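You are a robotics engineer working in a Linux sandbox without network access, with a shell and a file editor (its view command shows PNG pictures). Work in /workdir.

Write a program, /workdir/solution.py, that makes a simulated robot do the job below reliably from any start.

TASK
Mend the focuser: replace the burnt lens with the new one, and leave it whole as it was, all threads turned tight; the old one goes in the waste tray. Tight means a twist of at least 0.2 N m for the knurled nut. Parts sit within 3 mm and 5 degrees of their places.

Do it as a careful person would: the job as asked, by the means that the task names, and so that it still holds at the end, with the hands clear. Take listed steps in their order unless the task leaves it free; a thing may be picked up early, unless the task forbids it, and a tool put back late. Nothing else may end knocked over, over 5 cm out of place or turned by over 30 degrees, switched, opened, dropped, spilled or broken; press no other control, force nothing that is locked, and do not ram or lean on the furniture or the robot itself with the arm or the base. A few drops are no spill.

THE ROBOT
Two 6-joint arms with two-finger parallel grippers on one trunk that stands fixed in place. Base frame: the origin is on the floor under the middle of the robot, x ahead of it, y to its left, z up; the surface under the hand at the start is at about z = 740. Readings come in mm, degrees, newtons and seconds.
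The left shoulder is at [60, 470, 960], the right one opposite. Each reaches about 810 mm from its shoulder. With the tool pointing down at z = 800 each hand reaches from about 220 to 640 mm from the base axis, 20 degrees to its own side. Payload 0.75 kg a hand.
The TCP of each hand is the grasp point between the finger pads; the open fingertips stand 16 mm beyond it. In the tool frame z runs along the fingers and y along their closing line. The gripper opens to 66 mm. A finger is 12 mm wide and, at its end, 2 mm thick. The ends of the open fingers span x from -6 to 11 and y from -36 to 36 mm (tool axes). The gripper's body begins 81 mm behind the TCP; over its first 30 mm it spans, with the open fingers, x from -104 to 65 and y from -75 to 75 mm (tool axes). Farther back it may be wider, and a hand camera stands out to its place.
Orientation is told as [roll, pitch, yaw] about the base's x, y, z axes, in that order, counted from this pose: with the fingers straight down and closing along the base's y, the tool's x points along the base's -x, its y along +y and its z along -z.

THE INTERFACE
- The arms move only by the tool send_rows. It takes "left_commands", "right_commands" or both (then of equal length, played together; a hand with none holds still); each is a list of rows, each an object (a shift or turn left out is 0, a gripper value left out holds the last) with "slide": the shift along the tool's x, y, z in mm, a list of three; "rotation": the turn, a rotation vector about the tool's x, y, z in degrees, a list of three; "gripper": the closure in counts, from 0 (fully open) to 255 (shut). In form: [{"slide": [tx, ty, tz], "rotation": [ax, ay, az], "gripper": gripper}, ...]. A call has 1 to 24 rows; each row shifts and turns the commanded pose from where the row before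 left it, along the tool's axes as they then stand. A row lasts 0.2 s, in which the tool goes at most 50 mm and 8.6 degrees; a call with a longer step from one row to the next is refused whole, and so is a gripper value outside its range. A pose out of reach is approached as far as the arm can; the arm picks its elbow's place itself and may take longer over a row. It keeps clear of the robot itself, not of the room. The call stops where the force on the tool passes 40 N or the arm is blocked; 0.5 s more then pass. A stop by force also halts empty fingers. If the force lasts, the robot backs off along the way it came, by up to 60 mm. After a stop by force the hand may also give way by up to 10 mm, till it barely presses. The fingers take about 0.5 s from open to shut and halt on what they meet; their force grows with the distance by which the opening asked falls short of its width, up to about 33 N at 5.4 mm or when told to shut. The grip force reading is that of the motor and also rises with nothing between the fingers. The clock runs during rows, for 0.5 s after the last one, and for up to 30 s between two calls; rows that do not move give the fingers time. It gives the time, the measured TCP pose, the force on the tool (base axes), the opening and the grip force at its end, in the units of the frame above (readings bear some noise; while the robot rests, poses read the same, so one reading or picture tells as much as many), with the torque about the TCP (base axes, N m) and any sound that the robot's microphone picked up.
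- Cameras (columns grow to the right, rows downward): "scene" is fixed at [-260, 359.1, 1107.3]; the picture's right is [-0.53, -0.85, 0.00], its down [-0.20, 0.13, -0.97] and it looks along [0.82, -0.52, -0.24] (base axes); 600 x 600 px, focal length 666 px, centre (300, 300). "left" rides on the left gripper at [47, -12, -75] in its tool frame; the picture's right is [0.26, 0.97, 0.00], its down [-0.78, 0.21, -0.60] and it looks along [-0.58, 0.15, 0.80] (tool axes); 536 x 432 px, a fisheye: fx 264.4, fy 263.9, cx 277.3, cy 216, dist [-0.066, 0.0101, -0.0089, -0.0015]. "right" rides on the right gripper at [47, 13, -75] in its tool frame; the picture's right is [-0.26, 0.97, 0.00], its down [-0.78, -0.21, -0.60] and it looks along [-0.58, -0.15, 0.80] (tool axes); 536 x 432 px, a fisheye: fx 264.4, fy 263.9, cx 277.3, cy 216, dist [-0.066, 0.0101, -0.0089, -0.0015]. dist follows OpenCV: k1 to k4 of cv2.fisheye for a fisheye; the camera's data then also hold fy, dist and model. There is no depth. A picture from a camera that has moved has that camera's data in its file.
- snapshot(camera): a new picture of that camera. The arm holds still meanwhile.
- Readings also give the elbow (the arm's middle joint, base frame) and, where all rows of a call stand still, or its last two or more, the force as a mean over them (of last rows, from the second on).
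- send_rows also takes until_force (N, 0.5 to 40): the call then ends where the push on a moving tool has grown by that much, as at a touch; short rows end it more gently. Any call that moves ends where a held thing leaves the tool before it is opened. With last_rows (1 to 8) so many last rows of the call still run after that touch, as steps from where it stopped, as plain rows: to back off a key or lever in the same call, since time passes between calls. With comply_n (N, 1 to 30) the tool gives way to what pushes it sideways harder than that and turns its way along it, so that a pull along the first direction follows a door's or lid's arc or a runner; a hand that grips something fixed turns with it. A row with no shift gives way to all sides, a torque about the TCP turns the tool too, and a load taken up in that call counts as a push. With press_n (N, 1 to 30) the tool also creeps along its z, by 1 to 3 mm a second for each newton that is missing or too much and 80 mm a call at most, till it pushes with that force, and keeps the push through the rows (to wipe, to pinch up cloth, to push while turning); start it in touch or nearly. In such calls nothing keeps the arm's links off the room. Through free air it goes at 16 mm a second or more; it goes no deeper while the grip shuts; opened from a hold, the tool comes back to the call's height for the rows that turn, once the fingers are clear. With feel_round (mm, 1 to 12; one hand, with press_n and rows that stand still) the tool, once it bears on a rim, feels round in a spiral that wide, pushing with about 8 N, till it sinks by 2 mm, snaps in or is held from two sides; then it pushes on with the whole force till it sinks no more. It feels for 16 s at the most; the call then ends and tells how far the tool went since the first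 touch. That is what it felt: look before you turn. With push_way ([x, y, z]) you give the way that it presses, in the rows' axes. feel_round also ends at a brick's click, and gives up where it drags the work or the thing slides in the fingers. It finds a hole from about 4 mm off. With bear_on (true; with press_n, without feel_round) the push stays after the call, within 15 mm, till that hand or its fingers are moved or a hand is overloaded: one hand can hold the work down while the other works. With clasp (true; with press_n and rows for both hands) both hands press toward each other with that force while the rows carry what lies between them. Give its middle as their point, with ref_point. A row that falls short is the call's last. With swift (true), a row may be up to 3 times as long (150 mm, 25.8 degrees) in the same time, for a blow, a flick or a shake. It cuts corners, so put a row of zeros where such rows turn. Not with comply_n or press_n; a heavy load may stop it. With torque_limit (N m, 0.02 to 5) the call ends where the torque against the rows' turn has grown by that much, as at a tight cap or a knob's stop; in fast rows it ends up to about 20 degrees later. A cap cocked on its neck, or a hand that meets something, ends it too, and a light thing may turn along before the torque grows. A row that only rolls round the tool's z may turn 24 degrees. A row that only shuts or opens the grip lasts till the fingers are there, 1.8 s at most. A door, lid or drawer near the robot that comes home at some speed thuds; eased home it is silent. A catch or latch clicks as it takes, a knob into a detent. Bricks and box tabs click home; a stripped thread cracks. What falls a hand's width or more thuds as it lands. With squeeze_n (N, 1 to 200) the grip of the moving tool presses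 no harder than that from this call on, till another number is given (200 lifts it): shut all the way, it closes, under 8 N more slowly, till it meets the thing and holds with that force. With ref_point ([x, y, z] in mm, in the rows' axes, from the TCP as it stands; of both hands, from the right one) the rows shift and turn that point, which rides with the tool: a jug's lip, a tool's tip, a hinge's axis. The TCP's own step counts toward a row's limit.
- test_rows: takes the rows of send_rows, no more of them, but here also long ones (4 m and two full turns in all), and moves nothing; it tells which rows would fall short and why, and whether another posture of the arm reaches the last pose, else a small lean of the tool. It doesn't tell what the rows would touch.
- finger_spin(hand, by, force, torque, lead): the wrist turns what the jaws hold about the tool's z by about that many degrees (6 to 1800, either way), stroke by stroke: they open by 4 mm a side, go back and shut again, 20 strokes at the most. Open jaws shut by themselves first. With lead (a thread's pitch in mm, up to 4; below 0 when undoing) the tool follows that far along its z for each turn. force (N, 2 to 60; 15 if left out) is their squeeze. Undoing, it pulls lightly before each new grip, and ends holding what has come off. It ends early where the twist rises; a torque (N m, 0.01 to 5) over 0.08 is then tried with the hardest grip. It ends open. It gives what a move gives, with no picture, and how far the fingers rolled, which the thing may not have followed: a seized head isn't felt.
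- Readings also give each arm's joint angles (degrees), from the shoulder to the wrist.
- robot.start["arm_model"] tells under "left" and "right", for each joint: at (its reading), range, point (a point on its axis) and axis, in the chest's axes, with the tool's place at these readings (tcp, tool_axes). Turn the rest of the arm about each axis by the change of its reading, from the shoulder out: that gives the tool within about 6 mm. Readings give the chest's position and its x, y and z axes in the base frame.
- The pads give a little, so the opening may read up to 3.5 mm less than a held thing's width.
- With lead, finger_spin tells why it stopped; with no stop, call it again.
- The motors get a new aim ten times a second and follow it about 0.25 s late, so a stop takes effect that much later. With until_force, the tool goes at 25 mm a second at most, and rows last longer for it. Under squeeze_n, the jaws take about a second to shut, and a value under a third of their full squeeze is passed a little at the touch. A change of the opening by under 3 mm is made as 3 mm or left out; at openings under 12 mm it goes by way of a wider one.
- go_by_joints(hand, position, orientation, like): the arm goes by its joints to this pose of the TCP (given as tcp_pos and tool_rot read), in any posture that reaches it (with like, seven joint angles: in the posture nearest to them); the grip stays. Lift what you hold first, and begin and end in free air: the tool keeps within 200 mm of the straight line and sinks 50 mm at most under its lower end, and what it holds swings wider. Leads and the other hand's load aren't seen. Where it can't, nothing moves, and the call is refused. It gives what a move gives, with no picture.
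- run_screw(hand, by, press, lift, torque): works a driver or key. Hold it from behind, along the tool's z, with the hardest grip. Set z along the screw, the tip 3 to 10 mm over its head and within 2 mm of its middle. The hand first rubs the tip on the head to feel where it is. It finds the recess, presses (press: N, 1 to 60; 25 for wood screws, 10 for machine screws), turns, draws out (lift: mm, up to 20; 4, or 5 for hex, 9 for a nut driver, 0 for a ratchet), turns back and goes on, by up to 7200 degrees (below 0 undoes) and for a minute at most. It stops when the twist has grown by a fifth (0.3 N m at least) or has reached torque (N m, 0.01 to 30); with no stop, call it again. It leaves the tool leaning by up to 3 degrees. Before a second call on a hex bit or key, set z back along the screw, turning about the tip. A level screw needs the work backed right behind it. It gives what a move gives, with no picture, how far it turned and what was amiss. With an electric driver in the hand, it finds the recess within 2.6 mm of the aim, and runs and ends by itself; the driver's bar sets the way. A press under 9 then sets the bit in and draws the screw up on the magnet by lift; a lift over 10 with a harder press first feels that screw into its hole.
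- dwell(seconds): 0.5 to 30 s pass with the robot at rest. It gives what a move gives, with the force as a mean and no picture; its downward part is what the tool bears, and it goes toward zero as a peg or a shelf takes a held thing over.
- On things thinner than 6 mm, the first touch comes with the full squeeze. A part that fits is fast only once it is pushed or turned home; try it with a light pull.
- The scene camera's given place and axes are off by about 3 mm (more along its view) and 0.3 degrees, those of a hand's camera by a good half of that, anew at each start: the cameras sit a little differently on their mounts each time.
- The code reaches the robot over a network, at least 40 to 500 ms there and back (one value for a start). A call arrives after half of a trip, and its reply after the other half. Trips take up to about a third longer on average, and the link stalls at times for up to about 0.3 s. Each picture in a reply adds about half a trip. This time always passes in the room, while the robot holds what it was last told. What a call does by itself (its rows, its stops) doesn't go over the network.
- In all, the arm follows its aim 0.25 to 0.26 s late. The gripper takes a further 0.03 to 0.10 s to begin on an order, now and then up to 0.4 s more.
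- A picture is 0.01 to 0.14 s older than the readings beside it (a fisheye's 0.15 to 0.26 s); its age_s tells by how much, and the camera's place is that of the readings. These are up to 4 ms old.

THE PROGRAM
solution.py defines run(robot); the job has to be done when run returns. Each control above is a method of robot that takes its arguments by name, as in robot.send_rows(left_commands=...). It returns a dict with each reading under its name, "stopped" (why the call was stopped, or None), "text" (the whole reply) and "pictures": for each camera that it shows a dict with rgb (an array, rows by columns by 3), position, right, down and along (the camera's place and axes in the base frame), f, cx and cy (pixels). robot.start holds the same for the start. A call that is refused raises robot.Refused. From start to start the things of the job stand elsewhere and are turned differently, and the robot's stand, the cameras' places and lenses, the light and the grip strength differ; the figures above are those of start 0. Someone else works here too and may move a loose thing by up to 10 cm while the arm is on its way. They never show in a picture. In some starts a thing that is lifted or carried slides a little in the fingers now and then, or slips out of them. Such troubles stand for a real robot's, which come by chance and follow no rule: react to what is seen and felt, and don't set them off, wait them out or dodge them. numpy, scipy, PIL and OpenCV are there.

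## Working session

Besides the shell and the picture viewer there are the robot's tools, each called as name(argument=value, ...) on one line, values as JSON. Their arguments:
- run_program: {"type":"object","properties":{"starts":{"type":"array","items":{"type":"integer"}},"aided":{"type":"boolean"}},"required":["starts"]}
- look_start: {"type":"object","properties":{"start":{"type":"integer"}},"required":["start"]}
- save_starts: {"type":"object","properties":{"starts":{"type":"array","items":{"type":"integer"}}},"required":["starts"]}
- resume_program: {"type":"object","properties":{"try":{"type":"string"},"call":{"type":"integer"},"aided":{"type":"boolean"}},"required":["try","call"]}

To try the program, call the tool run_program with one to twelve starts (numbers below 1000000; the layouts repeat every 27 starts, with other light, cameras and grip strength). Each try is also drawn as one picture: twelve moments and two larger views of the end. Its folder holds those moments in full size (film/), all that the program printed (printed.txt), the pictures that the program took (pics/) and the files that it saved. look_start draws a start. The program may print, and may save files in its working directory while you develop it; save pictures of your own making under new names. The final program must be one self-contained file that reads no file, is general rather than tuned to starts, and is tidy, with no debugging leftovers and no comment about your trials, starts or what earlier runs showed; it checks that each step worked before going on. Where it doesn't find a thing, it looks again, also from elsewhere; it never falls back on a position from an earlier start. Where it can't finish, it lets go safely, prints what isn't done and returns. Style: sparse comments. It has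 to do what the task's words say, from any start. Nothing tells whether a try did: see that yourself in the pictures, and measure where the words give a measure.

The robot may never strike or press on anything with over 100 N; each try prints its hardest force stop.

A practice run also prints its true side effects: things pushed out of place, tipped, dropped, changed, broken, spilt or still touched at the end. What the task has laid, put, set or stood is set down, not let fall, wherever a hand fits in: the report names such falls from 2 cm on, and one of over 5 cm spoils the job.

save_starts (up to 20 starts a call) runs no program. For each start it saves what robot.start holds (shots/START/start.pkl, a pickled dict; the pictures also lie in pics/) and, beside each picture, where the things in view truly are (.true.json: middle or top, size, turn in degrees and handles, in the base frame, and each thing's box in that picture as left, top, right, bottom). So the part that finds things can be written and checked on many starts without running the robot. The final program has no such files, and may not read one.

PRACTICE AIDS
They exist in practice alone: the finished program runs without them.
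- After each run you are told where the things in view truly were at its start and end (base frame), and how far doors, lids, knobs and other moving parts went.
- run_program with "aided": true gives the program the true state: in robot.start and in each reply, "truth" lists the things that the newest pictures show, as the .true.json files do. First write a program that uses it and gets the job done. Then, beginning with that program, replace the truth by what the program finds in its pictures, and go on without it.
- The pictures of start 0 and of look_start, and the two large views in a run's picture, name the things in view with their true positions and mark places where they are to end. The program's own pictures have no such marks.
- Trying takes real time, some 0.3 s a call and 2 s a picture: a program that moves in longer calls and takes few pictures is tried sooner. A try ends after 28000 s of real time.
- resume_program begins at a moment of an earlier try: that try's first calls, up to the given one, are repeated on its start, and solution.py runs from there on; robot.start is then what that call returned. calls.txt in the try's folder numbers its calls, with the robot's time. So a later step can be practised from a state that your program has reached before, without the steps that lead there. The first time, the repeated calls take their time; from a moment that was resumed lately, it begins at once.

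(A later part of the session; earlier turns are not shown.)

```bash
cd /workdir; cat dev/job.py
```

```text
from seek import *
from collections import namedtuple
from scipy.optimize import least_squares

Grasp=namedtuple('Grasp','T opening width')
LEANS=(0,15,-15,28,-28,38)
def pinch(p,yaw=0,lean=0,tip=0,pad=3):
    """The tool with its fingertips at p, leaning about its closing line and tipped across it."""
    return pose(p,rz(yaw)@DOWN@expm([np.radians(tip),0,0])@expm([0,-np.radians(lean),0]))@pose([-pad,0,-TIP])
def by_flats(leans=(0,)):
    return [Grasp(pinch([3*np.tan(np.radians(lean))*c,0,3+abs(lean)/20],90-90*c,lean),66,47.5) for lean in leans for c in (1,-1)]
def by_ring(leans=(15,25,35)):
    return [Grasp(pinch([0,0,12.3],side+turn,lean,pad=6.5),52,38.5) for lean in leans for turn in (0,20,-20,40,-40) for side in (90,-90)]
def by_knurl(leans=(0,)):
    return [Grasp(pinch([0,0,5],yaw,lean,pad=0),44,23.3) for lean in leans for yaw in (0,60,-60,120,-120)]
def any_grasp(name):
    if 'nut' in name: return by_knurl((0,15,30))
    return by_flats(LEANS)+(by_ring() if name!='white' else [])
def on_table(W): return pose([W[0,3],W[1,3],TOP],rz(yaw_of(W)))
def facing(W,like): return W@pose(R=rz(180*round(wrap(yaw_of(like)-yaw_of(W))/180)))
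def tilt(W): return np.degrees(np.arccos(np.clip(W[2,2],-1,1)))
def patch(hx,hy,step=12): return ring(np.array(list(product(np.linspace(-hx,hx,int(2*hx/step)+2),np.linspace(-hy,hy,int(2*hy/step)+2)))),0)
def cell(P): return tuple(np.clip(np.round((P[:,:2]-CELLS[0,0])/CELL),0,np.array(CELLS.shape[:2])-1).astype(int).T)
def title(name): return 'knurled nut' if 'nut' in name else dict(burnt='burnt lens',lens='new lens',red='cover glass',white='nozzle plate')[name]
TOUR=dict(left=((300,60,-35),(400,200,-15),(300,380,0)),right=((540,-360,0),(350,-360,0),(300,-100,30),(470,-120,20)))

class Bench:
    """What is known of the things on the table, and the looking that keeps it true."""
    def __init__(s,robot):
        s.robot=robot; s.right,s.left=Hand(robot,'right'),Hand(robot,'left')
        s.stack=['blue','green','burnt','red','white']; s.nuts={-1:0,1:0}; s.loose={}; s.views=[]
        s.tight=set(); s.lost=None; s.kept=[]; s.stand=s.tray=s.home=None; s.free=np.zeros(CELLS.shape[:2],bool)
    def stand_solids(s): return stand_model(s.stack,s.nuts)
    def things(s,*skip):
        out=[(part_model(name),W) for name,W in s.loose.items() if name not in skip]
        if 'stand' not in skip: out.append((s.stand_solids(),s.stand))
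        if 'tray' not in skip and s.tray is not None: out.append((tray_model(),s.tray))
        return out
    def blocks(s,*skip):
        out=[b for name,W in s.loose.items() if name not in skip for b in part_blocks(name,W)]
        if 'stand' not in skip: out+=stack_blocks(s.stand)+[block(s.stand,85,60,0,15)]
        return out+tray_blocks(s.tray)+[block(pose([0,0,TOP]),2000,2000,0,-8)]
    def fits(s,h,G,width,skip=(),room=8,spare=4,rise=70):
        """The joint angles for a grasp that the hand can reach from above without touching anything."""
        if h.posture(raised(G,rise),spare) is not None and clearance(app(G,hull_points(h.side,width)),s.blocks(*skip))>room:
            return h.posture(G,spare)
    def choose(s,h,W,grasps,skip=(),**kw):
        found=[(tilt(g.T@pose(R=DOWN))*8+abs(q[5])+(g.width<40)*200,i) for i,g in enumerate(grasps) for q in [s.fits(h,W@g.T,g.opening,skip,**kw)] if q is not None]
        return grasps[min(found)[1]] if found else None
    def within(s,h,T,most=592):
        """Draws a pose toward the shoulder until the arm reaches it."""
        d=app(T,[0,0,-200])-h.shoulder; r=np.hypot(*d[:2])
        drawn=[pose(np.r_[d[:2]/r*(np.clip(r,215+less,np.sqrt((most-less)**2-d[2]**2))-r),0])@T for less in (0,10,25,50)]
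        return next((D for D in drawn if h.posture(D) is not None),drawn[0])
    def ahead(s,h,W): return heading(W[:3,3]-h.shoulder)
    def reach(s,h,P): return np.linalg.norm((P-h.shoulder)[...,:2],axis=-1)
    def travel(s,h,T,high=TOP+165):
        other=s.left if h is s.right else s.right
        if gap(T,other.pose)<330: s.park(other)
        here=h.pose
        if gap(T,here)>25 or angle(T[:3,:3]@here[:3,:3].T)>25:
            if here[2,3]<high-5: h.move(s.within(h,raised(here,high-here[2,3])),still=0)
            if T[2,3]<high-5: h.move(s.within(h,raised(T,high-T[2,3])),step=40,still=0)
        h.move(T,step=25 if T[2,3]<high else 40,still=2)
    def park(s,h):
        T=tool_at([310,np.sign(h.shoulder[1])*400,TOP+300],0)
        if gap(T,h.pose)>40:
            h.move(s.within(h,raised(h.pose,max(0,TOP+200-h.pose[2,3]))),still=0); h.move(T,step=45)
    def overlook(s,h,W,height=230,turn=0,back=0,aside=0):
        """A picture from above a place."""
        ahead=s.ahead(h,W); p=W[:3,3]-back*rz(ahead)[:,0]; p[2]=TOP+height
        s.travel(h,s.within(h,tool_at(p,ahead+turn)@pose([-20,aside*np.sign(h.shoulder[1]),0])))
        return h.look()
    def tour(s,h):
        for x,y,yaw in TOUR[h.side]:
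            s.travel(h,s.within(h,tool_at([x,y,TOP+310],yaw)))
            yield h.look()
    def check_mount(s,h,v):
        M,share=fit_mount(v,h.side,h.width,h.mount)
        if share>.3: h.mount=M
        v.T=h.pose@h.mount; v.blind=[(fingers(h.width),inv(h.mount))]
    def seek(s,views,solids,places,sig,hidden=(),sure=1.6,name='',**kw):
        """The best pose of a thing in any of the views, with a score of up to 2."""
        best=0,None
        for v in views:
            v.T=v.hand.true(v.raw)@v.hand.mount; sight=Sight(v,hidden)
            for like,W in sight.search(solids,places,**kw):
                if like<.45: break
                for span in (8,0): W,score=locate(v,solids,W,sig,span,hidden=hidden,name=name)
                like,share=sight.likeness(solids,W); score=(score+like[0])*min(1,share[0]/kw.get('least',.55))
                if score>best[0]: best=score,W
            if best[0]>sure: break
        note('seek',name,round(best[0],2),best[1] is not None and (best[1][:3,3],round(yaw_of(best[1])),round(tilt(best[1]))))  #dbg
        return best

    def survey(s):
        left=list(s.tour(s.left)); s.views=list(s.tour(s.right))
        s.find_stand(s.views[::-1]+left); s.calibrate(); s.home=on_table(s.stand)
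        s.find_tray(left+s.views)
        s.find_part(s.right,'lens',s.views)
        s.loose['lens']=facing(s.loose['lens'],s.stand)
        s.chart(s.views)
        s.mark(s.stand,110,85); s.mark(s.loose['lens'],75,40); s.mark(s.tray,105,70)
    def chart(s,views):
        for v in views:
            v.T=v.hand.true(v.raw)@v.hand.mount
            s.free|=Sight(v).bare(np.dstack([CELLS,np.full(CELLS.shape[:2],TOP)]))[1]
    def mark(s,W,hx,hy): s.free[cell(app(W,patch(hx,hy,3)))]=True
    def looks(s,h,W=None):
        """Pictures from over a place and round it, then of the whole table."""
        if W is not None:
            for turn,back in ((0,0),(-70,70),(70,70),(0,-90)): yield s.overlook(h,W,250,turn,back)
        yield from s.tour(h)
    def find_stand(s,views=()):
        for source in (views,s.looks(s.right,s.stand)):
            score,W=s.seek(source,s.stand_solids(),area(240,720,-500,300,8),[15,15,15,.1,.1,.15],core=30,count=2,name='stand')
            if score>1.15: s.stand=W if s.stand is None else facing(W,s.stand); return
        raise Trouble('the stand cannot be found')
    def find_tray(s,views=()):
        for source in (views,s.looks(s.left,s.tray)):
            score,W=s.seek(source,tray_model(),area(260,740,-250,480,10),[20,20,10,.06,.06,.2],s.things('tray','burnt'),core=15,count=2,name='tray')
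            if score>1.2: s.tray=on_table(W); return
        raise Trouble('the waste tray cannot be found')
    def find_part(s,h,name,views=()):
        nut='nut' in name; last=s.loose.get(name); places=area(220,760,-560,420,4 if nut else 5)
        if last is not None: places=places[np.linalg.norm(places-last[:2,3],axis=1)<260]
        for source in (views,s.looks(h,s.stand if last is None else last)):
            score,W=s.seek(source,part_model(name),places,[10,10,3,.03,.03,1e-4 if nut else .15],s.things(name),1.55,core=12,turns=[0] if nut else range(0,180,15),name=name)
            if score>1.25: s.loose[name]=level(W if last is None else facing(W,last)); return
        raise Trouble('the %s cannot be found'%title(name))
    def calibrate(s):
        """Views of the stand from several sides tell how the right hand truly lies against its readings."""
        h=s.right; S=s.stand_solids(); seen=[]; h.grip(66)
        def model(x):
            pivot=pose([0,0,TIP]); M=pivot@pose(R=expm([x[3],x[4],0]))@inv(pivot)@h.mount
            return [pose(raw[:3,3]+[0,0,x[5]],expm(x[:3])@raw[:3,:3])@M@T for raw,T in seen],M,pose(x[6:9],expm([x[9],x[10],0])@rz(x[11]))
        def residual(x,firm):
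            Ws,M,W=model(x); D=[pose([0,0,-60])@inv(W)@V@pose([0,0,60]) for V in Ws]
            return np.concatenate([np.r_[d[:3,3]/.7,logm(d[:3,:3])/.003] for d in D]+[x[3:5]/.005,x[:3]/.05,x[5:6]/3,firm*np.r_[x[8]-TOP,x[9:11]*300]])
        for attempt in range(3):
            seen.clear()
            for turn,back,z in ((0,20,260),(-115,40,185),(0,60,175),(115,40,185)):
                v=s.overlook(h,s.stand,z+15*attempt,turn*(1-.1*attempt),back); s.views.append(v)
                if not turn: s.check_mount(h,v)
                W,score=locate(v,S,s.stand,[30,30,30,.2,.2,.2],40,top=2,name='stand')
                if score<.7: W,score=locate(v,S,W,[30,30,30,.2,.2,.2],16,name='stand')
                if score>.55: seen.append((h.raw,inv(v.T)@W)); s.stand=W
            if len(seen)<3: s.find_stand(); continue
            for firm in (0,10):
                r=least_squares(residual,np.r_[np.zeros(6),s.stand[:3,3],0,0,yaw_of(s.stand)],x_scale=[.01]*5+[1]*4+[.01,.01,1],args=(firm,)); x=r.x
                if np.hypot(*x[9:11])>.025: break
            note('calibrated',np.degrees(x[:5]),x[5:9],np.degrees(x[9:11]),round(x[11],1),round(r.cost,1))  #dbg
            if r.cost<100:
                h.dR,h.dp=expm(x[:3]),np.array([0,0,x[5]]); _,h.mount,s.stand=model(x); h.aligned=True
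                return
        raise Trouble('the views of the stand do not agree')
    def align(s,h):
        """Corrects the left hand's readings by a view of the stand."""
        S=s.stand_solids(); h.grip(66)
        for lean,height in ((20,200),(30,230),(10,260)):
            T=s.within(h,pinch(app(s.stand,[0,0,height]),s.ahead(h,s.stand),lean)@pose([40,0,0]),580); s.travel(h,T)
            v=h.look(); s.check_mount(h,v); seen=s.stand
            for span in (40,10): seen,score=locate(v,S,seen,[30,30,20,.06,.06,.06],span,top=3,name='align')
            if score>.55 and angle(seen[:3,:3].T@s.stand[:3,:3])<12:
                P=s.stand@inv(seen)@h.pose; h.dR=P[:3,:3]@h.raw[:3,:3].T; h.dp=P[:3,3]-h.raw[:3,3]; h.aligned=True
                note('aligned',round(score,2),h.dp,np.degrees(logm(h.dR)))  #dbg
                return
        raise Trouble('the left hand does not see the stand')
    def see_stand(s,v,span=12,sig=(4,4,.7,.004,.004,.05),hidden=()):
        W,score=locate(v,s.stand_solids(),s.stand if tilt(s.stand)>1.5 else level(s.stand),sig,span,hidden=hidden,name='stand')
        if score>.35: s.stand=W
        return score>.35
    def visit_stand(s,h,T):
        """Goes to a pose over the stand, given in the stand's axes, and finds the stand anew from there."""
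        for _ in range(3):
            s.travel(h,s.within(h,s.stand@T)); v=h.look()
            if s.see_stand(v,20,(10,10,1.5,.006,.006,.1)): return
            s.find_stand(); s.stand=on_table(s.stand)
        raise Trouble('the stand is lost from sight')
    def see_part(s,h,name,span):
        W=s.loose[name]; v=h.look(); turn=1e-4 if 'nut' in name else span/100; solids=part_model(name)
        others,hidden=(s.things(name),()) if W[2,3]>TOP+8 else ((),s.things(name))
        W,score=locate(v,solids,level(W),[span,span,2.5,.01,.01,turn],span,others,2,hidden,name=name)
        like=Sight(v,hidden).likeness(solids,W)[0][0] if hidden else 1
        note('    like',round(like,2))  #dbg
        if score>.45 and like>.5: s.loose[name]=level(W)
        return score>.45 and like>.5
    def see_tray(s,h):
        for _ in range(2):
            v=s.overlook(h,s.tray,220,aside=110*bool(h.holds)); W=s.tray
            for span in (40,10): W,score=locate(v,tray_model(),on_table(W),[span,span,4,.02,.02,.1],span,top=2,hidden=s.things('tray','burnt'),name='tray')
            if score>.55: s.tray=on_table(W); return v
            s.find_tray([v])
        return v
    def in_hand(s,h,v):
        W,score=locate(v,part_model(h.holds),h.pose@h.held,[4,2,3,.03,.1,.03] if 'nut' not in h.holds else [3,1,2,.02,.05,1e-4],12,top=2,name='held')
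        if score>.4: h.held=inv(h.pose)@W
    def spots(s,name):
        """Free places on the table for a part within easy reach of the right hand, the nearest to the stand first."""
        h=s.right; nut='nut' in name; blocks=s.blocks(name)[:-1]+[block(W,60,30,10,16) for other,W in s.kept if other!=name]; body=patch(22,35) if nut else patch(64,44)
        low=cv2.distanceTransform(s.free.astype(np.uint8),cv2.DIST_L2,3)*CELL
        high=cv2.distanceTransform((s.free|(CELLS[...,0]<270)&(np.abs(CELLS[...,1])<400)).astype(np.uint8),cv2.DIST_L2,3)*CELL
        P=ring(area(255,600,-480,120,15),TOP); r=s.reach(h,P); P,r=P[(r>260)&(r<562)],r[(r>260)&(r<562)]
        for p in P[np.argsort(np.linalg.norm(P-s.stand[:3,3],axis=1)+.6*np.maximum(0,r-480))]:
            for turn in (0,) if nut else (0,30,-30,60,-60,90):
                W=pose(p,rz(s.ahead(h,pose(p))+turn)); G=W@by_flats()[0].T; B=app(W,body)
                if low[cell(B)].min()>4 and clearance(B,blocks)>6 and high[cell(app(G,hull_points('right',66)))].min()>12 and s.fits(h,G,66,(name,),7.9,8) is not None and clearance(app(G,hull_points('right',66)),stack_blocks(s.stand))>20: yield W
    def spot(s,name,wanted=lambda W:True):
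        """A place for a part that a fresh look shows to be bare."""
        for _ in range(6):
            W=next(filter(wanted,s.spots(name)),None)
            if W is None: return None
            P=app(W,patch(26,26,4) if 'nut' in name else patch(62,36,4))
            seen,bare=Sight(s.overlook(s.right,W,190),s.things()).bare(P[:,None]); taken=(seen&~bare).ravel()
            note('spot',name,W[:2,3],round(yaw_of(W)),'seen',round(seen.mean(),2),'taken',round(taken.mean(),2))  #dbg
            if taken.mean()<.04: return W
            s.free[cell(P[taken])]=False

class Job(Bench):
    def pick(s,h,name,grasps):
        """Takes up a loose part. Tells whether one of the grasps fitted."""
        nut='nut' in name
        for _ in range(6):
            W=s.loose[name]
            if nut: W=s.loose[name]=pose(W[:3,3],rz(s.ahead(h,W)))
            g=s.choose(h,W,grasps,(name,),room=3,spare=0)
            if g is None: return False
            h.grip(g.opening); s.travel(h,raised(W@g.T,65))
            if not s.see_part(h,name,30): s.find_part(h,name); continue
            if gap(W,s.loose[name])>20 or abs(wrap(yaw_of(W)-yaw_of(s.loose[name])))>15: continue
            h.move(raised(s.loose[name]@g.T,22),step=12,still=2)
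< truncated lines 232-289 >
....reach(h,W[:3,3]))>740: continue
            at_start=s.usable(h,'burnt',W,by_flats(LEANS))
            for T in s.tray_places() if at_start else ():
                grasps=s.usable(h,'burnt',T,at_start)
                if grasps: return h,grasps
    def in_tray(s,h):
        I=Sight(s.see_tray(h)).at(app(s.tray,patch(85,50,3)+[0,0,16])[:,None])[:,0]
        share=((I[:,0]<100)&(I[:,1]<25)&(I[:,3]>.9)).mean()
        note('in tray',round(share,2))  #dbg
        return share>.11
    def into_tray(s,h):
        g=Grasp(inv(h.held),62,47.5)
        for _ in range(4):
            T=next((T for T in s.tray_places() if s.fits(h,T@g.T,62,('burnt',),1.5,0,50) is not None),None)
            if T is None: break
            s.travel(h,s.within(h,raised(T@g.T,70),600)); v=h.look(); s.in_hand(h,v)
            W,score=locate(v,tray_model(),s.tray,[6,6,4,.01,.01,.05],hidden=[(part_model('burnt'),h.pose@h.held)],name='tray')
            if score>.45 and gap(W,s.tray)<10 and s.put(h,T): return
            s.see_tray(h)
        raise Trouble('the burnt lens could not be put in the waste tray')
    def discard(s):
        for _ in range(5):
            if 'burnt' not in s.loose: return
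            if np.all(np.abs(app(inv(s.tray),s.loose['burnt'][:3,3])[:2])<[85,50]):
                h=min((s.right,s.left),key=lambda h:s.reach(h,s.tray[:3,3]))
                if s.in_tray(h): del s.loose['burnt']; return
                s.find_part(h,'burnt')
            plan=s.tray_plan(s.loose['burnt'])
            if plan is None:
                W=s.spot('burnt',s.tray_plan)
                if W is None: raise Trouble('the waste tray is out of reach')
                s.fetch('burnt',by_flats()); s.lay(s.right,W); continue
            h=plan[0]
            if not h.aligned: s.align(h)
            s.see_tray(h); plan=s.tray_plan(s.loose['burnt'])
            if plan and plan[0] is h and s.pick(h,'burnt',plan[1]): s.into_tray(h)
        raise Trouble('the burnt lens could not be put in the waste tray')

    def workable(s,W,spare=0):
        """The right hand reaches both nuts, and the patch of table that both hands reach is left free."""
        return s.reach(s.right,app(W,[[46,0,0],[-46,0,0]])).max()<566-spare and gap(W,pose([310,0,0]))>148+spare
    def holds_for(s,h,goal):
        """The best grip on the top plate for sliding the stand to a goal, and how awkward it is."""
        cost=lambda lean,tip:abs(lean)+2.5*abs(tip)
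        for lean,tip in sorted(product(LEANS,(0,8,-8,16,-16)),key=lambda o:cost(*o)):
            grips=[pinch([4*np.sign(lean)*c,0,SEAT['white']+3+abs(lean)/20],90-90*c,lean,tip) for c in (1,-1)]
            grips=[g for g in grips if all(h.posture(raised(W@g,z),3) is not None for W in (s.stand,goal) for z in (45,0))]
            if grips: return cost(lean,tip),min(grips,key=lambda g:abs(h.posture(s.stand@g)[5]))
    def hold_stand(s,h,g):
        if not h.aligned: s.align(h)
        for _ in range(3):
            h.grip(66); s.visit_stand(h,pose([0,0,45])@g)
            h.move(raised(s.stand@g,10),step=12,still=2); s.see_stand(h.look())
            h.move(s.stand@g,step=6); h.settle(s.stand@g,.8,1.5,.8)
            if abs(h.grip(0)-48)<4.5: return
        raise Trouble('the stand could not be gripped')
    def slide_stand(s,goal,near=8):
        for attempt in range(5):
            if gap(goal,s.stand)<near+3*attempt and abs(wrap(yaw_of(goal)-yaw_of(s.stand)))<6+2*attempt: return
            options=[(found[0]+12*(h is s.left),i,h,found[1]) for i,h in enumerate((s.right,s.left)) for found in [s.holds_for(h,goal)] if found]
            if not options: raise Trouble('the stand is out of reach')
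            _,_,h,g=min(options); s.hold_stand(h,g)
            held=inv(h.pose)@s.stand; ok=h.haul(goal@inv(on_table(s.stand))@h.pose)
            note('hauled',h.side,ok,h.force,h.width)  #dbg
            h.relax(); h.relax(); s.stand=on_table(h.pose@held); h.grip(66); h.move(raised(h.pose,45),step=10,still=2)
            s.visit_stand(h,pose([0,0,45])@g)
            note('stand at',s.stand[:3,3],yaw_of(s.stand),'goal',goal[:2,3],yaw_of(goal))  #dbg
        raise Trouble('the stand does not slide to where it should')
    def way_is_clear(s,goal):
        blocks=s.blocks('stand')[:-1]; body=patch(85,60)+[0,0,5]; turn=wrap(yaw_of(goal)-yaw_of(s.stand))
        path=[app(pose(s.stand[:3,3]+u*(goal[:3,3]-s.stand[:3,3]),rz(yaw_of(s.stand)+u*turn)),body) for u in (0,.25,.5,.75,1)]
        room=[clearance(P,blocks) for P in path]
        return s.free[cell(np.vstack(path))].mean()>.98 and min(room)>min(room[0]-1,12) and room[-1]>12
    def working_place(s):
        moves=sorted(product(range(-160,101,10),range(-220,61,10),(0,12,-12)),key=lambda m:np.hypot(m[0],m[1])+1.5*abs(m[2]))
        goals=(pose([x,y,0])@on_table(s.stand)@pose(R=rz(turn)) for x,y,turn in moves)
        return next((W for W in goals if s.workable(W,18) and s.way_is_clear(W)),None)
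    def draw_stand_near(s):
        if s.workable(s.stand): return
        goal=s.working_place()
        if goal is None: s.bring('lens',lambda W:gap(W,s.stand)>260); goal=s.working_place()
        if goal is None: raise Trouble('there is no room to draw the stand within reach')
        s.slide_stand(goal,14); s.calibrate()
    def prepare(s):
        s.draw_stand_near()
        relay=next(filter(s.tray_plan,s.spots('burnt')),None)
        if relay is not None: s.kept=[('burnt',relay)]
        if s.choose(s.right,s.loose['lens'],by_flats(),('lens',)) is None: s.bring('lens')

    def nut_pose(s,x,rise): return s.stand@pose([46*x,0,100+rise])
    def over_nut(s,h,x,roll):
        yaw=s.ahead(h,s.nut_pose(x,0))-roll
        return pinch([46*x,0,145],yaw-yaw_of(s.stand),pad=0)
    def take_nut(s,h,x):
        """Sees how high the nut stands and shuts the fingers on it, with the wrist's axis through it."""
        v=h.look()
        if not s.see_stand(v): raise Trouble('the stand is lost from sight')
        N,score=locate(v,nut_model(hole=s.nuts[x]>2),s.nut_pose(x,s.nuts[x]),[.4,.4,1.5,1e-4,1e-4,1e-4],name='nut')
        s.nuts[x]=float(np.clip((inv(s.stand)@N)[2,3]-100,0,9))
        G=pinch(app(N,[0,0,max(5,8.5-s.nuts[x])]),tool_yaw(h.pose),pad=0); h.settle(G,.45,1.5,.7)
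        e=h.error(G)[0]  #dbg
        h.grip(0)
        note('  take',e,h.width,'rise',round(s.nuts[x],1),round(score,2),[t[0][2] for t in truth('nut')],quiet=True)  #dbg
        return abs(h.width-23.2)<2.5
    def regrip(s,h,x,roll):
        for _ in range(3):
            h.grip(34); h.roll(roll,last=[{},{}],torque_limit=.15)
            if s.take_nut(h,x): return
        raise Trouble('a nut could not be gripped')
    def reach_nut(s,h,x,roll):
        h.grip(36); s.visit_stand(h,s.over_nut(h,x,roll))
        h.move(pinch(app(s.nut_pose(x,s.nuts[x]),[0,0,12]),tool_yaw(h.pose),pad=0),step=10)
    def room_for(s,name,wanted=None):
        W=s.spot(name,wanted) if wanted else None
        if W is None: W=s.spot(name)
        if W is None and s.kept: s.kept=[]; W=s.spot(name)
        if W is None: raise Trouble('there is no room on the table for the '+title(name))
        return W
    def undo_nut(s,x):
        if x not in s.nuts: return
        h=s.right; name='nut %d'%x; spot=s.room_for(name); s.reach_nut(h,x,160); turned=s.nuts[x]*288
        for stroke in range(16):
            s.regrip(h,x,160); seen=s.nuts[x]; start=h.roll_angle()
            h.roll(-160); turned+=start-h.roll_angle(); s.nuts[x]=min(7.6,seen+1.1)
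            if turned<2400 or seen<5.5: continue
            P=h.pose; h.held=inv(P)@s.nut_pose(x,7.5); h.move(raised(P,14),step=4,free=False)
            note('nut lift',stroke,h.pose[:3,3]-P[:3,3],h.force,h.width)  #dbg
            if h.pose[2,3]-P[2,3]>7 and h.width>20:
                del s.nuts[x]; h.holds=name; h.move(raised(P,35))
                return s.lay(h,spot)
            h.grip(34); h.move(P,step=4)
        raise Trouble('a nut does not come off')
    def slip_on(s,h,seat,depth):
        """Brings the held part's holes over the posts and lowers it till the posts are depth deep in them."""
        solids=part_model(h.holds); seat=seat.copy(); seat[2,3]=POST
        s.travel(h,raised(s.stand@seat@inv(h.held),25))
        s.in_hand(h,h.look()); h.move(raised(s.stand@seat@inv(h.held),8),step=6,still=2)
        for dx,dy in [(0,0)]*3+[(1.2*np.cos(a),1.2*np.sin(a)) for a in np.arange(9)*2.4]:
            v=h.look(); s.in_hand(h,v)
            s.see_stand(v,0,(1,1,.5,.002,.002,.008),[(solids,h.pose@h.held)])
            G=pose([dx,dy,0])@s.stand@seat@inv(h.held); h.settle(raised(G,4),.4,2,.5)
            e=h.error(G)  #dbg
            h.lower(raised(G,-depth-2),2.5,2.,.3); sunk=h.error(G)[0][2]
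            note('slip on',h.holds,*e,'sunk',round(sunk,1),h.error(G)[0][:2],h.force,h.held[:3,3])  #dbg
            if sunk>depth-2.5: return
            h.move(raised(G,7),step=4,still=2)
        raise Trouble('the %s does not go onto the posts'%title(h.holds))
    def do_nut(s,x):
        h=s.right; name='nut %d'%x
        if x in s.tight: return
        if x in s.nuts: s.reach_nut(h,x,-160)
        else:
            h.grip(36); over=s.over_nut(h,x,-160); s.visit_stand(h,over)
            s.fetch(name,by_knurl())
            s.slip_on(h,pose([46*x,0,0],rz(yaw_of(over@h.held))),6)
            s.nuts[x]=7.5; h.holds=None; h.roll(160); s.nuts[x]=7.
        needed=.325
        for stroke in range(18):
            s.regrip(h,x,-160); seen=s.nuts[x]; start=h.roll_angle()
            d=h.roll(160,rate=23.5 if seen>2 else 14,torque_limit=.2); turned=h.roll_angle()-start
            s.nuts[x]=max(0,seen-turned/288); note('  turned',round(turned),h.torque,quiet=not d['stopped'])  #dbg
            if s.nuts[x]<1.5 and (d['stopped'] or seen<.3):
                if s.tighten(h)>needed: break
                needed=max(needed-.015,.28)
        else: raise Trouble('a nut does not turn tight')
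        h.grip(36); h.move(raised(h.pose,40)); s.nuts[x]=0; s.tight.add(x)
    def tighten(s,h):
        """Turns on in small steps. Gives the highest twist read, of which about 0.06 N m is the wrist's own friction."""
        twist=[0]
        while len(twist)<16 and h.roll_angle()<165 and np.mean(twist[-2:])<.34:
            h.send([dict(rotation=[0,0,3]),{},{}]); twist.append(h.torque[2])
        note('tighten',np.array(twist),round(h.roll_angle()))  #dbg
        return np.convolve(twist,[.5,.5]).max()

    def plate_grasp(s,kind):
        g=s.choose(s.right,s.stand@pose([0,0,SEAT[kind]]),by_flats(),('stand',),spare=0)
        if g is None: raise Trouble('the stand is out of reach')
        return g.T
    def take_off(s,kind,wanted=None):
        if kind not in s.stack: return
        h=s.right; spot=s.room_for(kind,wanted); seat=pose([0,0,SEAT[kind]]); g=s.plate_grasp(kind)
        for _ in range(3):
            h.grip(66); s.visit_stand(h,pose([0,0,135])@g)
            h.move(raised(s.stand@seat@g,8),step=12,still=2); s.see_stand(h.look())
            G=s.stand@seat@g; h.settle(G,.5,1.5,.6)
            if abs(h.grip(0)-47.5)<3: break
        else: raise Trouble('the %s could not be gripped'%title(kind))
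        P=h.pose; h.holds,h.held=kind,inv(P)@s.stand@seat; s.stack.remove(kind)
        for z in np.arange(14,POST-SEAT[kind]+22,14):
            h.move(raised(P,z),step=5,still=0)
            note('  lift',h.pose[:3,3]-P[:3,3],h.force,quiet=True)  #dbg
        if h.pose[2,3]-P[2,3]<POST-SEAT[kind]+3: raise Trouble('the %s sticks on the posts'%title(kind))
        s.lay(h,spot)
    def put_on(s,kind):
        if kind in s.stack: return
        h=s.right; seat=pose([0,0,SEAT[kind]]); g=s.plate_grasp(kind)
        h.grip(66); s.visit_stand(h,pose([0,0,150])@g); s.visit_stand(h,pose([0,0,120])@g)
        s.fetch(kind,by_flats(),[Grasp(g,66,47.5)])
        seat=seat@pose(R=rz(180*round(yaw_of(g@h.held)/180)))
        s.slip_on(h,seat,9); G=s.stand@seat@inv(h.held)
        for sway in (3,4,5,6,7,8,4,6,8,10):
            G[:2,3]=h.pose[:2,3]; h.lower(raised(G,-8),3,2.5,.15)
            note('seated',kind,sway,*h.error(G),h.force)  #dbg
            if h.error(G)[0][2]>-3.5: break
            h.rock(sway)
        else: raise Trouble('the %s does not slide down to its seat'%title(kind))
        h.relax(); h.grip(62); s.stack.append(kind); h.move(pose([0,0,135-SEAT[kind]])@G,step=12)

    def mend(s):
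        if not s.free.any(): s.survey()
        if 'burnt' in s.stack:
            if len(s.nuts)==2: s.prepare()
            for x in (-1,1): s.undo_nut(x)
            s.take_off('white'); s.take_off('red'); s.take_off('burnt',s.tray_plan)
        for kind in ('lens','red','white'): s.put_on(kind)
        for x in (-1,1): s.do_nut(x)
        s.discard()
        s.slide_stand(s.home,15)
        s.park(s.right); s.park(s.left)
    def let_go(s):
        """After a setback: sets down what is still held and lifts the hands clear."""
        for h in (s.right,s.left):
            if h.holds and h.width<8:
                s.lost=h,h.holds,h.pose@h.held; s.loose[h.holds]=on_table(h.pose@h.held); h.holds=None
            if not h.holds: h.grip(max(h.width+12,36))
            if h.pose[2,3]<TOP+160: h.move(s.within(h,raised(h.pose,TOP+165-h.pose[2,3])),step=10)
            if h.holds: s.lay(h,None)
    def on_posts(s,h,name):
        """Looks whether a part that slipped has come to rest on the posts."""
        nut='nut' in name; solids=part_model(name); views=[s.overlook(h,s.stand,200,turn,30) for turn in (-60,60)]
        if nut: places=[s.nut_pose(x,7.5) for x in (-1,1) if x not in s.nuts]
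        else: places=[facing(s.stand@pose([0,0,z]),s.loose[name]) for z in (SEAT[name],96,POST)]
        def rate(W):
            fits=[locate(v,solids,W,[4,4,1.5,.01,.01,1e-4 if nut else .1],10,s.things(name),name=name) for v in views]
            return min(score for _,score in fits),fits[0][0]
        score,W=max(map(rate,places),key=lambda r:r[0]); height=W[2,3]-TOP
        note('on posts',name,round(score,2),W[:3,3])  #dbg
        if score<.5: return False
        if not nut and height<SEAT[name]+3: s.stack.append(name); del s.loose[name]
        else: s.loose[name]=level(W)
        return True
    def recover(s):
        s.let_go()
        if s.lost:
            h,name,W=s.lost; h.grip(66)
            if not (gap(W,s.stand)<80 and s.on_posts(h,name)) and not (name=='burnt' and gap(W,s.tray)<150 and s.landed_in_tray(h)): s.find_part(h,name)
            s.lost=None
    def landed_in_tray(s,h):
        if s.in_tray(h): del s.loose['burnt']
        return 'burnt' not in s.loose

def run(robot):
    job=Job(robot); patience=8; trouble=None
    while patience>0:
        try:
            if trouble: job.recover()
            job.mend(); print('The focuser is mended.')
            return
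        except (Trouble,robot.Refused) as error:
            trouble=error; patience-=1 if isinstance(error,Dropped) else 2
            note('TROUBLE',error); print('TROUBLE',error)  #dbg
    print('Not done:',trouble)
```

```bash
cd /workdir; cat dev/hand.py
```

```text
from models import *
from dbg import *  #dbg
TOP=740.
TIP=15.85
DOWN=np.diag([-1.,1,-1])
JOINTS=[0,1,3,4,5,6]
# How far each joint trails its aim when it turns down or up its range, in degrees.
TRAIL=np.array([[-.12,-1.8,-.3,-.15,-.3,-.25],[.18,.4,.55,.15,.1,.25]])
def from_rpy(rpy): return Rotation.from_euler('xyz',rpy,degrees=True).as_matrix()@DOWN
def heading(v): return np.degrees(np.arctan2(v[1],v[0]))
def yaw_of(R): return heading(R[:,0])
def tool_yaw(T): return heading(T[:,1])-90
def wrap(a,period=360): return (a+period/2)%period-period/2
def angle(R): return np.degrees(np.linalg.norm(logm(R)))
def tool_at(p,yaw): return pose(p,rz(yaw)@DOWN)
def raised(T,z): return pose([0,0,z])@T
def level(T): return pose(T[:3,3],expm(np.cross(T[:3,2],[0,0,1]))@T[:3,:3])
def jaw(w): return dict(gripper=float(np.clip(255*(1-w/66),0,255)))
class Trouble(Exception): pass
class Dropped(Trouble): pass

class Hand:
    def __init__(s,robot,side):
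        s.robot,s.side=robot,side
        m=robot.start['arm_model'][side]; chest=np.array(robot.start['chest position'])
        s.at=np.array(m['at'])[JOINTS]; s.pts=np.array(m['point'])[JOINTS]+[0,0,chest[2]]; s.axes=unit(np.array(m['axis'])[JOINTS])
        s.home=pose(np.array(m['tcp'])+[0,0,chest[2]],ortho(np.array(m['tool_axes']).T))
        s.limits=np.array(m['range'],float)[JOINTS].T+[[4,4,18,4,4,4],[-4,-1.5,-10,-4,-4,-4]]
        s.shoulder=s.pts[1]; s.spin=np.sign(s.axes[5]@s.home[:3,2])
        s.dp,s.dR=np.zeros(3),np.eye(3); s.trail=TRAIL.copy(); s.mount=mount(side)
        s.read(robot.start); s.command=s.raw; s.lag=np.zeros(6); s.holds=s.held=None; s.aligned=False
    def fk(s,q,jac=False):
        T=np.eye(4);P,A=[],[]
        for pt,ax,R in zip(s.pts,s.axes,expm(s.axes*np.radians(q-s.at)[:,None])):
            P.append(app(T,pt));A.append(T[:3,:3]@ax);T=T@pose(pt-R@pt,R)
        T=T@s.home
        if not jac: return T
        return T,np.radians(np.vstack([np.cross(A,T[:3,3]-np.array(P)).T,np.array(A).T]))
    def ik(s,T,q):
        q=np.array(q,float)
        for _ in range(40):
            F,J=s.fk(q,True)
            dq=np.linalg.lstsq(J,np.r_[T[:3,3]-F[:3,3],logm(T[:3,:3]@F[:3,:3].T)],rcond=None)[0]
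            q+=dq*min(1,15/max(np.abs(dq).max(),1e-9))
            if np.abs(dq).max()<1e-3: return q
    def posture(s,T,spare=0):
        """The joint angles for a pose, or None where it is out of reach."""
        T=s.untrue(T); wrist=app(T,[0,0,-200])-s.shoulder
        if np.linalg.norm(wrist)>610: return None
        q=np.array([0,35,60,0,85,0.]); q[0]=wrap(heading(wrist)-heading(s.fk(q)[:3,3]-s.shoulder))*np.sign(s.axes[0,2])
        D=s.fk(q)[:3,:3].T@T[:3,:3]; q[5]=s.spin*np.degrees(np.arctan2(D[1,0]-D[0,1],D[0,0]+D[1,1]))
        q=s.ik(T,q); m=spare*np.array([1,.3,1,1,1,1])
        if q is not None and (q>s.limits[0]+m).all() and (q<s.limits[1]-m).all() and q[4]>20: return q
    def read(s,d):
        s.raw=pose(d[s.side+'_tcp_pos'],from_rpy(d[s.side+'_tool_rot']))
        q=np.array(d[s.side+'_joint angles'])[JOINTS]; fine=s.ik(s.raw,q)
        s.q=fine if fine is not None and np.abs(fine-q).max()<3 else q
        s.width=d[s.side+'_width']; s.force=np.array(d[s.side+'_wrist_force']); s.torque=np.array(d[s.side+'_wrist_torque'])
        return d
    def true(s,T): return pose(T[:3,3]+s.dp,s.dR@T[:3,:3])
    def untrue(s,T): return pose(T[:3,3]-s.dp,s.dR.T@T[:3,:3])
    @property
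    def pose(s): return s.true(s.raw)
    def send(s,rows,**kw):
        d=s.read(s.robot.send_rows(**{s.side+'_commands':rows},**kw))
        log_rows(s,d,rows,kw)  #dbg
        for row in rows: s.command=s.command@pose(row.get('slide',[0,0,0]),expm(np.radians(row.get('rotation',[0,0,0]))))
        if d['stopped']: s.command=s.raw
        aim=s.ik(s.command,s.q)
        if aim is not None: s.lag=aim-s.q
        if s.holds and s.width<8: raise Dropped('the %s slipped out of the fingers'%s.holds)
        return d
    def play(s,aims,still=1,**kw):
        """Sends joint aims as rows."""
        prev=s.command; rows=[]
        for a in aims:
            T=s.fk(a); D=inv(prev)@T; prev=T
            k=int(max(1,np.ceil(np.linalg.norm(D[:3,3])/45),np.ceil(angle(D[:3,:3])/8)))
            rv=logm(D[:3,:3])/k
            for i in range(k): rows.append(dict(slide=(expm(rv*i).T@D[:3,3]/k).tolist(),rotation=np.degrees(rv).tolist()))
        rows+=[{}]*still
        for i in range(0,len(rows),24):
            d=s.send(rows[i:i+24],**kw)
            if d['stopped']: break
        return d
    def learn(s,way):
        """Notes how far the joints trailed in a free move; way is -1, 0 or 1 for each."""
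        lo,hi=s.trail; off=np.where(way>0,s.lag-hi,np.where(way<0,s.lag-lo,0))*.6
        off=np.clip(off,s.lag-hi,s.lag-lo); new=s.trail+off
        other=int(off[1]<0 if way[1]==0 else way[1]<0)
        new[other,1]=s.trail[other,1]
        new[other,1]=new[1-other,1]+(2*other-1)*np.clip(new[1,1]-new[0,1],1.2,2.8)
        s.trail=new
    def ease(s,lag,dq,soft=.15):
        lo,hi=s.trail
        return np.clip(lag+dq*(hi-lo)/soft,lo,hi)
    def path(s,T,step=25,turn=0):
        A=s.raw; B=s.untrue(T); rv=logm(rz(-turn)@B[:3,:3]@A[:3,:3].T)
        n=int(max(1,np.ceil(np.linalg.norm(B[:3,3]-A[:3,3])/step),np.ceil(max(np.degrees(np.linalg.norm(rv)),abs(turn))/7)))
        qs=[s.q]
        for u in np.arange(1,n+1)/n:
            q=s.ik(pose(A[:3,3]+(B[:3,3]-A[:3,3])*u,rz(turn*u)@expm(rv*u)@A[:3,:3]),qs[-1])
            if q is None or (q<np.minimum(s.limits[0],qs[-1])).any() or (q>np.maximum(s.limits[1],qs[-1])).any(): return None
            qs.append(q)
        return qs
    def swing(s,T):
        """A path by the joints that hardly sinks below its ends, for where the straight one is out of reach."""
        q=s.posture(T)
        if q is None: return None
        qs=list(np.linspace(s.q,q,int(np.abs(q-s.q).max()/4)+2)); z=[s.fk(q)[2,3] for q in qs]
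        return qs if min(z)>min(z[0],z[-1])-20 else None
    def move(s,T,step=25,free=True,**kw):
        t=wrap(yaw_of(T[:3,:3]@s.pose[:3,:3].T))
        qs=s.path(T,step,t) or s.path(T,step,t-360*np.sign(t))
        if qs is None and min(T[2,3],s.pose[2,3])>TOP+150: qs=s.swing(T)
        if qs is None: raise Trouble('a place is out of reach')
        lag=s.lag; aims=[]
        for a,b in zip(qs,qs[1:]):
            lag=s.ease(lag,b-a); aims.append(b+lag)
        d=s.play(aims,**kw); last=qs[-1]-qs[max(0,len(qs)-3)]
        if free and not d['stopped']: s.learn(np.sign(last)*(np.abs(last)>.4))
        return d
    def error(s,T):
        return T[:3,3]-s.pose[:3,3],np.degrees(logm(T[:3,:3]@s.pose[:3,:3].T))
    def settle(s,T,side=.5,up=2,turn=.6,tries=6):
        """Creeps up to a pose, sparing the heavy joints a reversal where it can."""
        for i in range(tries+1):
            dp,dr=s.error(T)
            if np.hypot(*dp[:2])<side and abs(dp[2])<up and np.abs(dr).max()<turn: return True
            if i==tries: return False
            W=np.r_[1/side,1/side,1/up,np.full(3,np.degrees(1)/turn)]
            e=np.r_[dp,s.dR.T@np.radians(dr)]*W; J=s.fk(s.q,True)[1]*W[:,None]
            cost=np.array([2,2,2,1,1,1.])
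            dq=np.linalg.solve(J.T@J+np.diag(cost**2),J.T@e)
            for j in (1,2):
                if dq[j]*(s.lag-s.trail.mean(0))[j]<0 and abs(dq[j])<.15: cost[j]=100
            dq=np.linalg.solve(J.T@J+np.diag(cost**2),J.T@e)
            if s.play([s.q+dq+s.lag+(s.ease(s.lag,dq,.1)-s.lag)*.8])['stopped']: return False
            s.learn(np.zeros(6))
    def lower(s,T,step=3.,short=2.5,steer=.5):
        """Feels down the vertical through T. Tells whether it met something above T."""
        def joints(z,q):
            q=s.ik(s.untrue(raised(T,z)),q)
            if q is None: raise Trouble('a place is out of reach')
            return q
        z=s.pose[2,3]-T[2,3]; q=joints(z,s.q); lag=s.lag; trim=np.zeros(6); idle=2.
        while z>.01:
            z=max(z-step,0); goal=joints(z,q); lag=s.ease(lag,goal-q,.1); q=goal; before=s.pose[2,3]
            d=s.play([q+lag+trim]); dp,dr=s.error(raised(T,z)); J=s.fk(q,True)[1]
            note('    lower',round(z,1),dp,dr,s.force)  #dbg
            if d['stopped'] or -dp[2]>short+np.clip(idle+2.5-s.force[2],0,2)*3: return True
            if before-s.pose[2,3]>.7*step: idle=min(s.force[2],idle+1)
            if dp[2]>0: z-=dp[2]; trim+=np.linalg.solve(J,[0,0,dp[2],0,0,0]); q=joints(z,q)
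            trim+=steer*np.linalg.solve(J,np.r_[dp[:2],0,np.radians(dr)])
        return False
    def haul(s,T,step=8.,lead=50.,near=4.,lift=5.):
        """Drags what the hand holds over the table to T, bearing some of its weight. Tells whether it got there."""
        carrot=s.pose; q=s.q; lag=np.clip(s.lag,*s.trail); lag[1]=s.trail[0,1]; stops=0
        for i in range(90):
            left=(T[:3,3]-s.pose[:3,3])*[1,1,0]; far=np.linalg.norm(left)
            if far<near: return True
            if np.linalg.norm(carrot[:2,3]-s.pose[:2,3])>lead: break
            share=min(1,(step if np.linalg.norm(s.force)<26 else 3)/far); rise=np.clip((s.force[2]+lift)*.15,-1,2.5) if i else 0
            carrot=pose(carrot[:3,3]+left*share+[0,0,rise],expm(logm(T[:3,:3]@carrot[:3,:3].T)*share)@carrot[:3,:3])
            goal=s.ik(s.untrue(carrot),q)
            if goal is None or (goal<s.limits[0]-2).any() or (goal>s.limits[1]+2).any(): break
            eased=s.ease(lag,goal-q); eased[1]=lag[1]; lag=eased; q=goal
            stopped=s.play([q+lag],still=0)['stopped']
            note('    haul',s.pose[:3,3],s.force,s.width)  #dbg
            if stopped:
                stops+=1; carrot=raised(s.pose,2); q=s.q
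                if stops>2: break
        return False
    def relax(s):
        """Takes the push off without lifting."""
        mid,half=s.trail.mean(0),(s.trail[1]-s.trail[0])/4
        s.play([s.q+np.clip(s.lag,mid-half,mid+half)],still=0)
    def rock(s,sway):
        """Bears down lightly and sways from side to side, to ease a part over a ledge."""
        s.relax(); down=np.linalg.solve(s.fk(s.q,True)[1],[0,0,-1,0,0,0])
        s.play([s.q+s.ease(s.lag,down*2,.1)+down*1.5],still=0)
        steps=np.diff([(0,0,0),(1,0,0),(-1,0,0),(0,0,0),(0,1,0),(0,-1,0),(0,0,0),(0,0,1),(0,0,-1),(.7,.7,0),(-.7,-.7,0),(0,0,0)],axis=0)*sway/2
        s.send([dict(slide=[x,y,0],rotation=[0,0,turn/2.5]) for x,y,turn in steps.tolist() for _ in (0,1)]+[{}])
    def roll_angle(s): return s.q[5]*s.spin
    def roll(s,to,first=(),last=(),rate=23.5,**kw):
        deg=to-s.roll_angle(); n=int(max(1,np.ceil(abs(deg)/rate)))
        return s.send(list(first)+[dict(rotation=[0,0,deg/n])]*n+list(last),**kw)
    def grip(s,width,**kw):
        if width: s.holds=None
        s.send([jaw(width)],**kw); return s.width
    def look(s,tag=''):
        pic=s.robot.snapshot(camera=s.side)['pictures'][s.side]; v=View(pic)
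        v.hand,v.raw=s,s.raw; v.T=s.pose@s.mount; v.blind=[(fingers(s.width),inv(s.mount))]
        log_look(s,v,pic,tag)  #dbg
        return v
```

```bash
cd /workdir; sed -n 222,295p dev/job.py
```

```text
        nut='nut' in name
        for _ in range(6):
            W=s.loose[name]
            if nut: W=s.loose[name]=pose(W[:3,3],rz(s.ahead(h,W)))
            g=s.choose(h,W,grasps,(name,),room=3,spare=0)
            if g is None: return False
            h.grip(g.opening); s.travel(h,raised(W@g.T,65))
            if not s.see_part(h,name,30): s.find_part(h,name); continue
            if gap(W,s.loose[name])>20 or abs(wrap(yaw_of(W)-yaw_of(s.loose[name])))>15: continue
            h.move(raised(s.loose[name]@g.T,22),step=12,still=2)
            if not s.see_part(h,name,10): s.find_part(h,name); continue
            G=s.loose[name]@g.T; h.move(raised(G,9),step=6); h.settle(raised(G,8),.7 if nut else 1.2,3,1)
            shallow=30<g.width<40
            if h.lower(raised(G,-6*shallow),2 if shallow else 3) and shallow: h.relax()
            if nut: h.settle(pose(np.r_[G[:2,3],h.pose[2,3]],G[:3,:3]),1.2,4,1.5,2)
            if h.error(G)[0][2]>-5 and abs(h.grip(0)-g.width)<3.5:
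                note('picked',name,h.error(G)[0],h.width)  #dbg
                h.holds,h.held=name,inv(h.pose)@s.loose.pop(name)
                h.move(raised(h.pose,30),step=8,still=2); s.in_hand(h,h.look())
                return True
            note('missed',name,h.error(G)[0],h.width)  #dbg
            h.grip(g.opening); h.move(raised(h.pose,40))
        raise Trouble('the %s could not be picked up'%title(name))
    def put(s,h,W):
        """Sets the held part down, unless it meets something on the way. Tells whether it did."""
        name=h.holds; s.travel(h,s.within(h,raised(W@inv(h.held),45),600)); s.in_hand(h,h.look())
        G=W@inv(h.held); h.move(raised(G,12),step=8); h.lower(raised(G,-12))
        if h.error(G)[0][2]<-4: h.lower(raised(G,-12),short=4)
        note('put',name,h.error(G)[0],h.force)  #dbg
        if h.error(G)[0][2]<-9:
            h.move(raised(G,60),step=12); return False
        s.loose[name]=pose([0,0,W[2,3]-TOP])@on_table(h.pose@h.held); h.relax(); h.grip(h.width+12); h.move(raised(h.pose,45),step=12)
        return True
    def lay(s,h,W):
        """Sets the held part down at a spot, or at another one if that is taken."""
        name=h.holds
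        for _ in range(3):
            if W is not None:
                if 'nut' in name: W=pose(W[:3,3],rz(yaw_of(W)+yaw_of(h.pose@h.held)-tool_yaw(h.pose)))
                ways=[(abs(q[5]),side) for side in (0,180) for q in [s.fits(h,W@pose(R=rz(side))@inv(h.held),62,(name,),3,0,45)] if q is not None]
                if ways and s.put(h,W@pose(R=rz(min(ways)[1]))): return
                s.free[cell(app(W,patch(20,20,3)))]=False
            W=next(s.spots(name),None)
        raise Trouble('the %s could not be set down'%title(name))
    def usable(s,h,name,W,grasps):
        near=lambda G:np.linalg.norm(app(raised(G,60),[0,0,-200])-h.shoulder)<592
        return [g for g in grasps if near(W@g.T) and s.fits(h,W@g.T,62,(name,),3,2,60) is not None]
    def fetch(s,name,grasps,wished=()):
        """Takes a part with one of these grasps, first moving it to where they fit if need be."""
        for _ in range(3):
            if wished and s.pick(s.right,name,wished) or s.pick(s.right,name,grasps): return
            s.bring(name)
        raise Trouble('the %s cannot be taken where it lies'%title(name))
    def bring(s,name,wanted=lambda W:True):
        """Moves a part to a free spot by whatever grasp reaches it."""
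        h=s.right; here=s.loose[name]
        if 'nut' in name: here=s.loose[name]=pose(here[:3,3],rz(s.ahead(h,here)))
        g=s.choose(h,here,any_grasp(name),(name,),room=3,spare=0)
        if g is None: raise Trouble('the %s lies out of reach'%title(name))
        W=s.room_for(name,lambda W:wanted(W) and any(s.fits(h,W@pose(R=rz(side))@g.T,g.opening,(name,),6,4) is not None for side in (0,180)))
        if s.pick(h,name,[g]): s.lay(h,W)
    def tray_places(s):
        ways=sorted(product((0,-12,12,-24,24),(0,-20,20,-38,38)),key=lambda w:abs(w[0])+.6*abs(w[1]))
        return [s.tray@pose([x,0,4],rz(side+turn)) for x,turn in ways for side in (0,180)]
    def tray_plan(s,W):
        """A hand and the grasps with which it can carry the burnt lens from W into the tray."""
        for h in (s.right,s.left):
            if max(s.reach(h,s.tray[:3,3]),s.reach(h,W[:3,3]))>740: continue
            at_start=s.usable(h,'burnt',W,by_flats(LEANS))
            for T in s.tray_places() if at_start else ():
                grasps=s.usable(h,'burnt',T,at_start)
                if grasps: return h,grasps
    def in_tray(s,h):
        I=Sight(s.see_tray(h)).at(app(s.tray,patch(85,50,3)+[0,0,16])[:,None])[:,0]
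```

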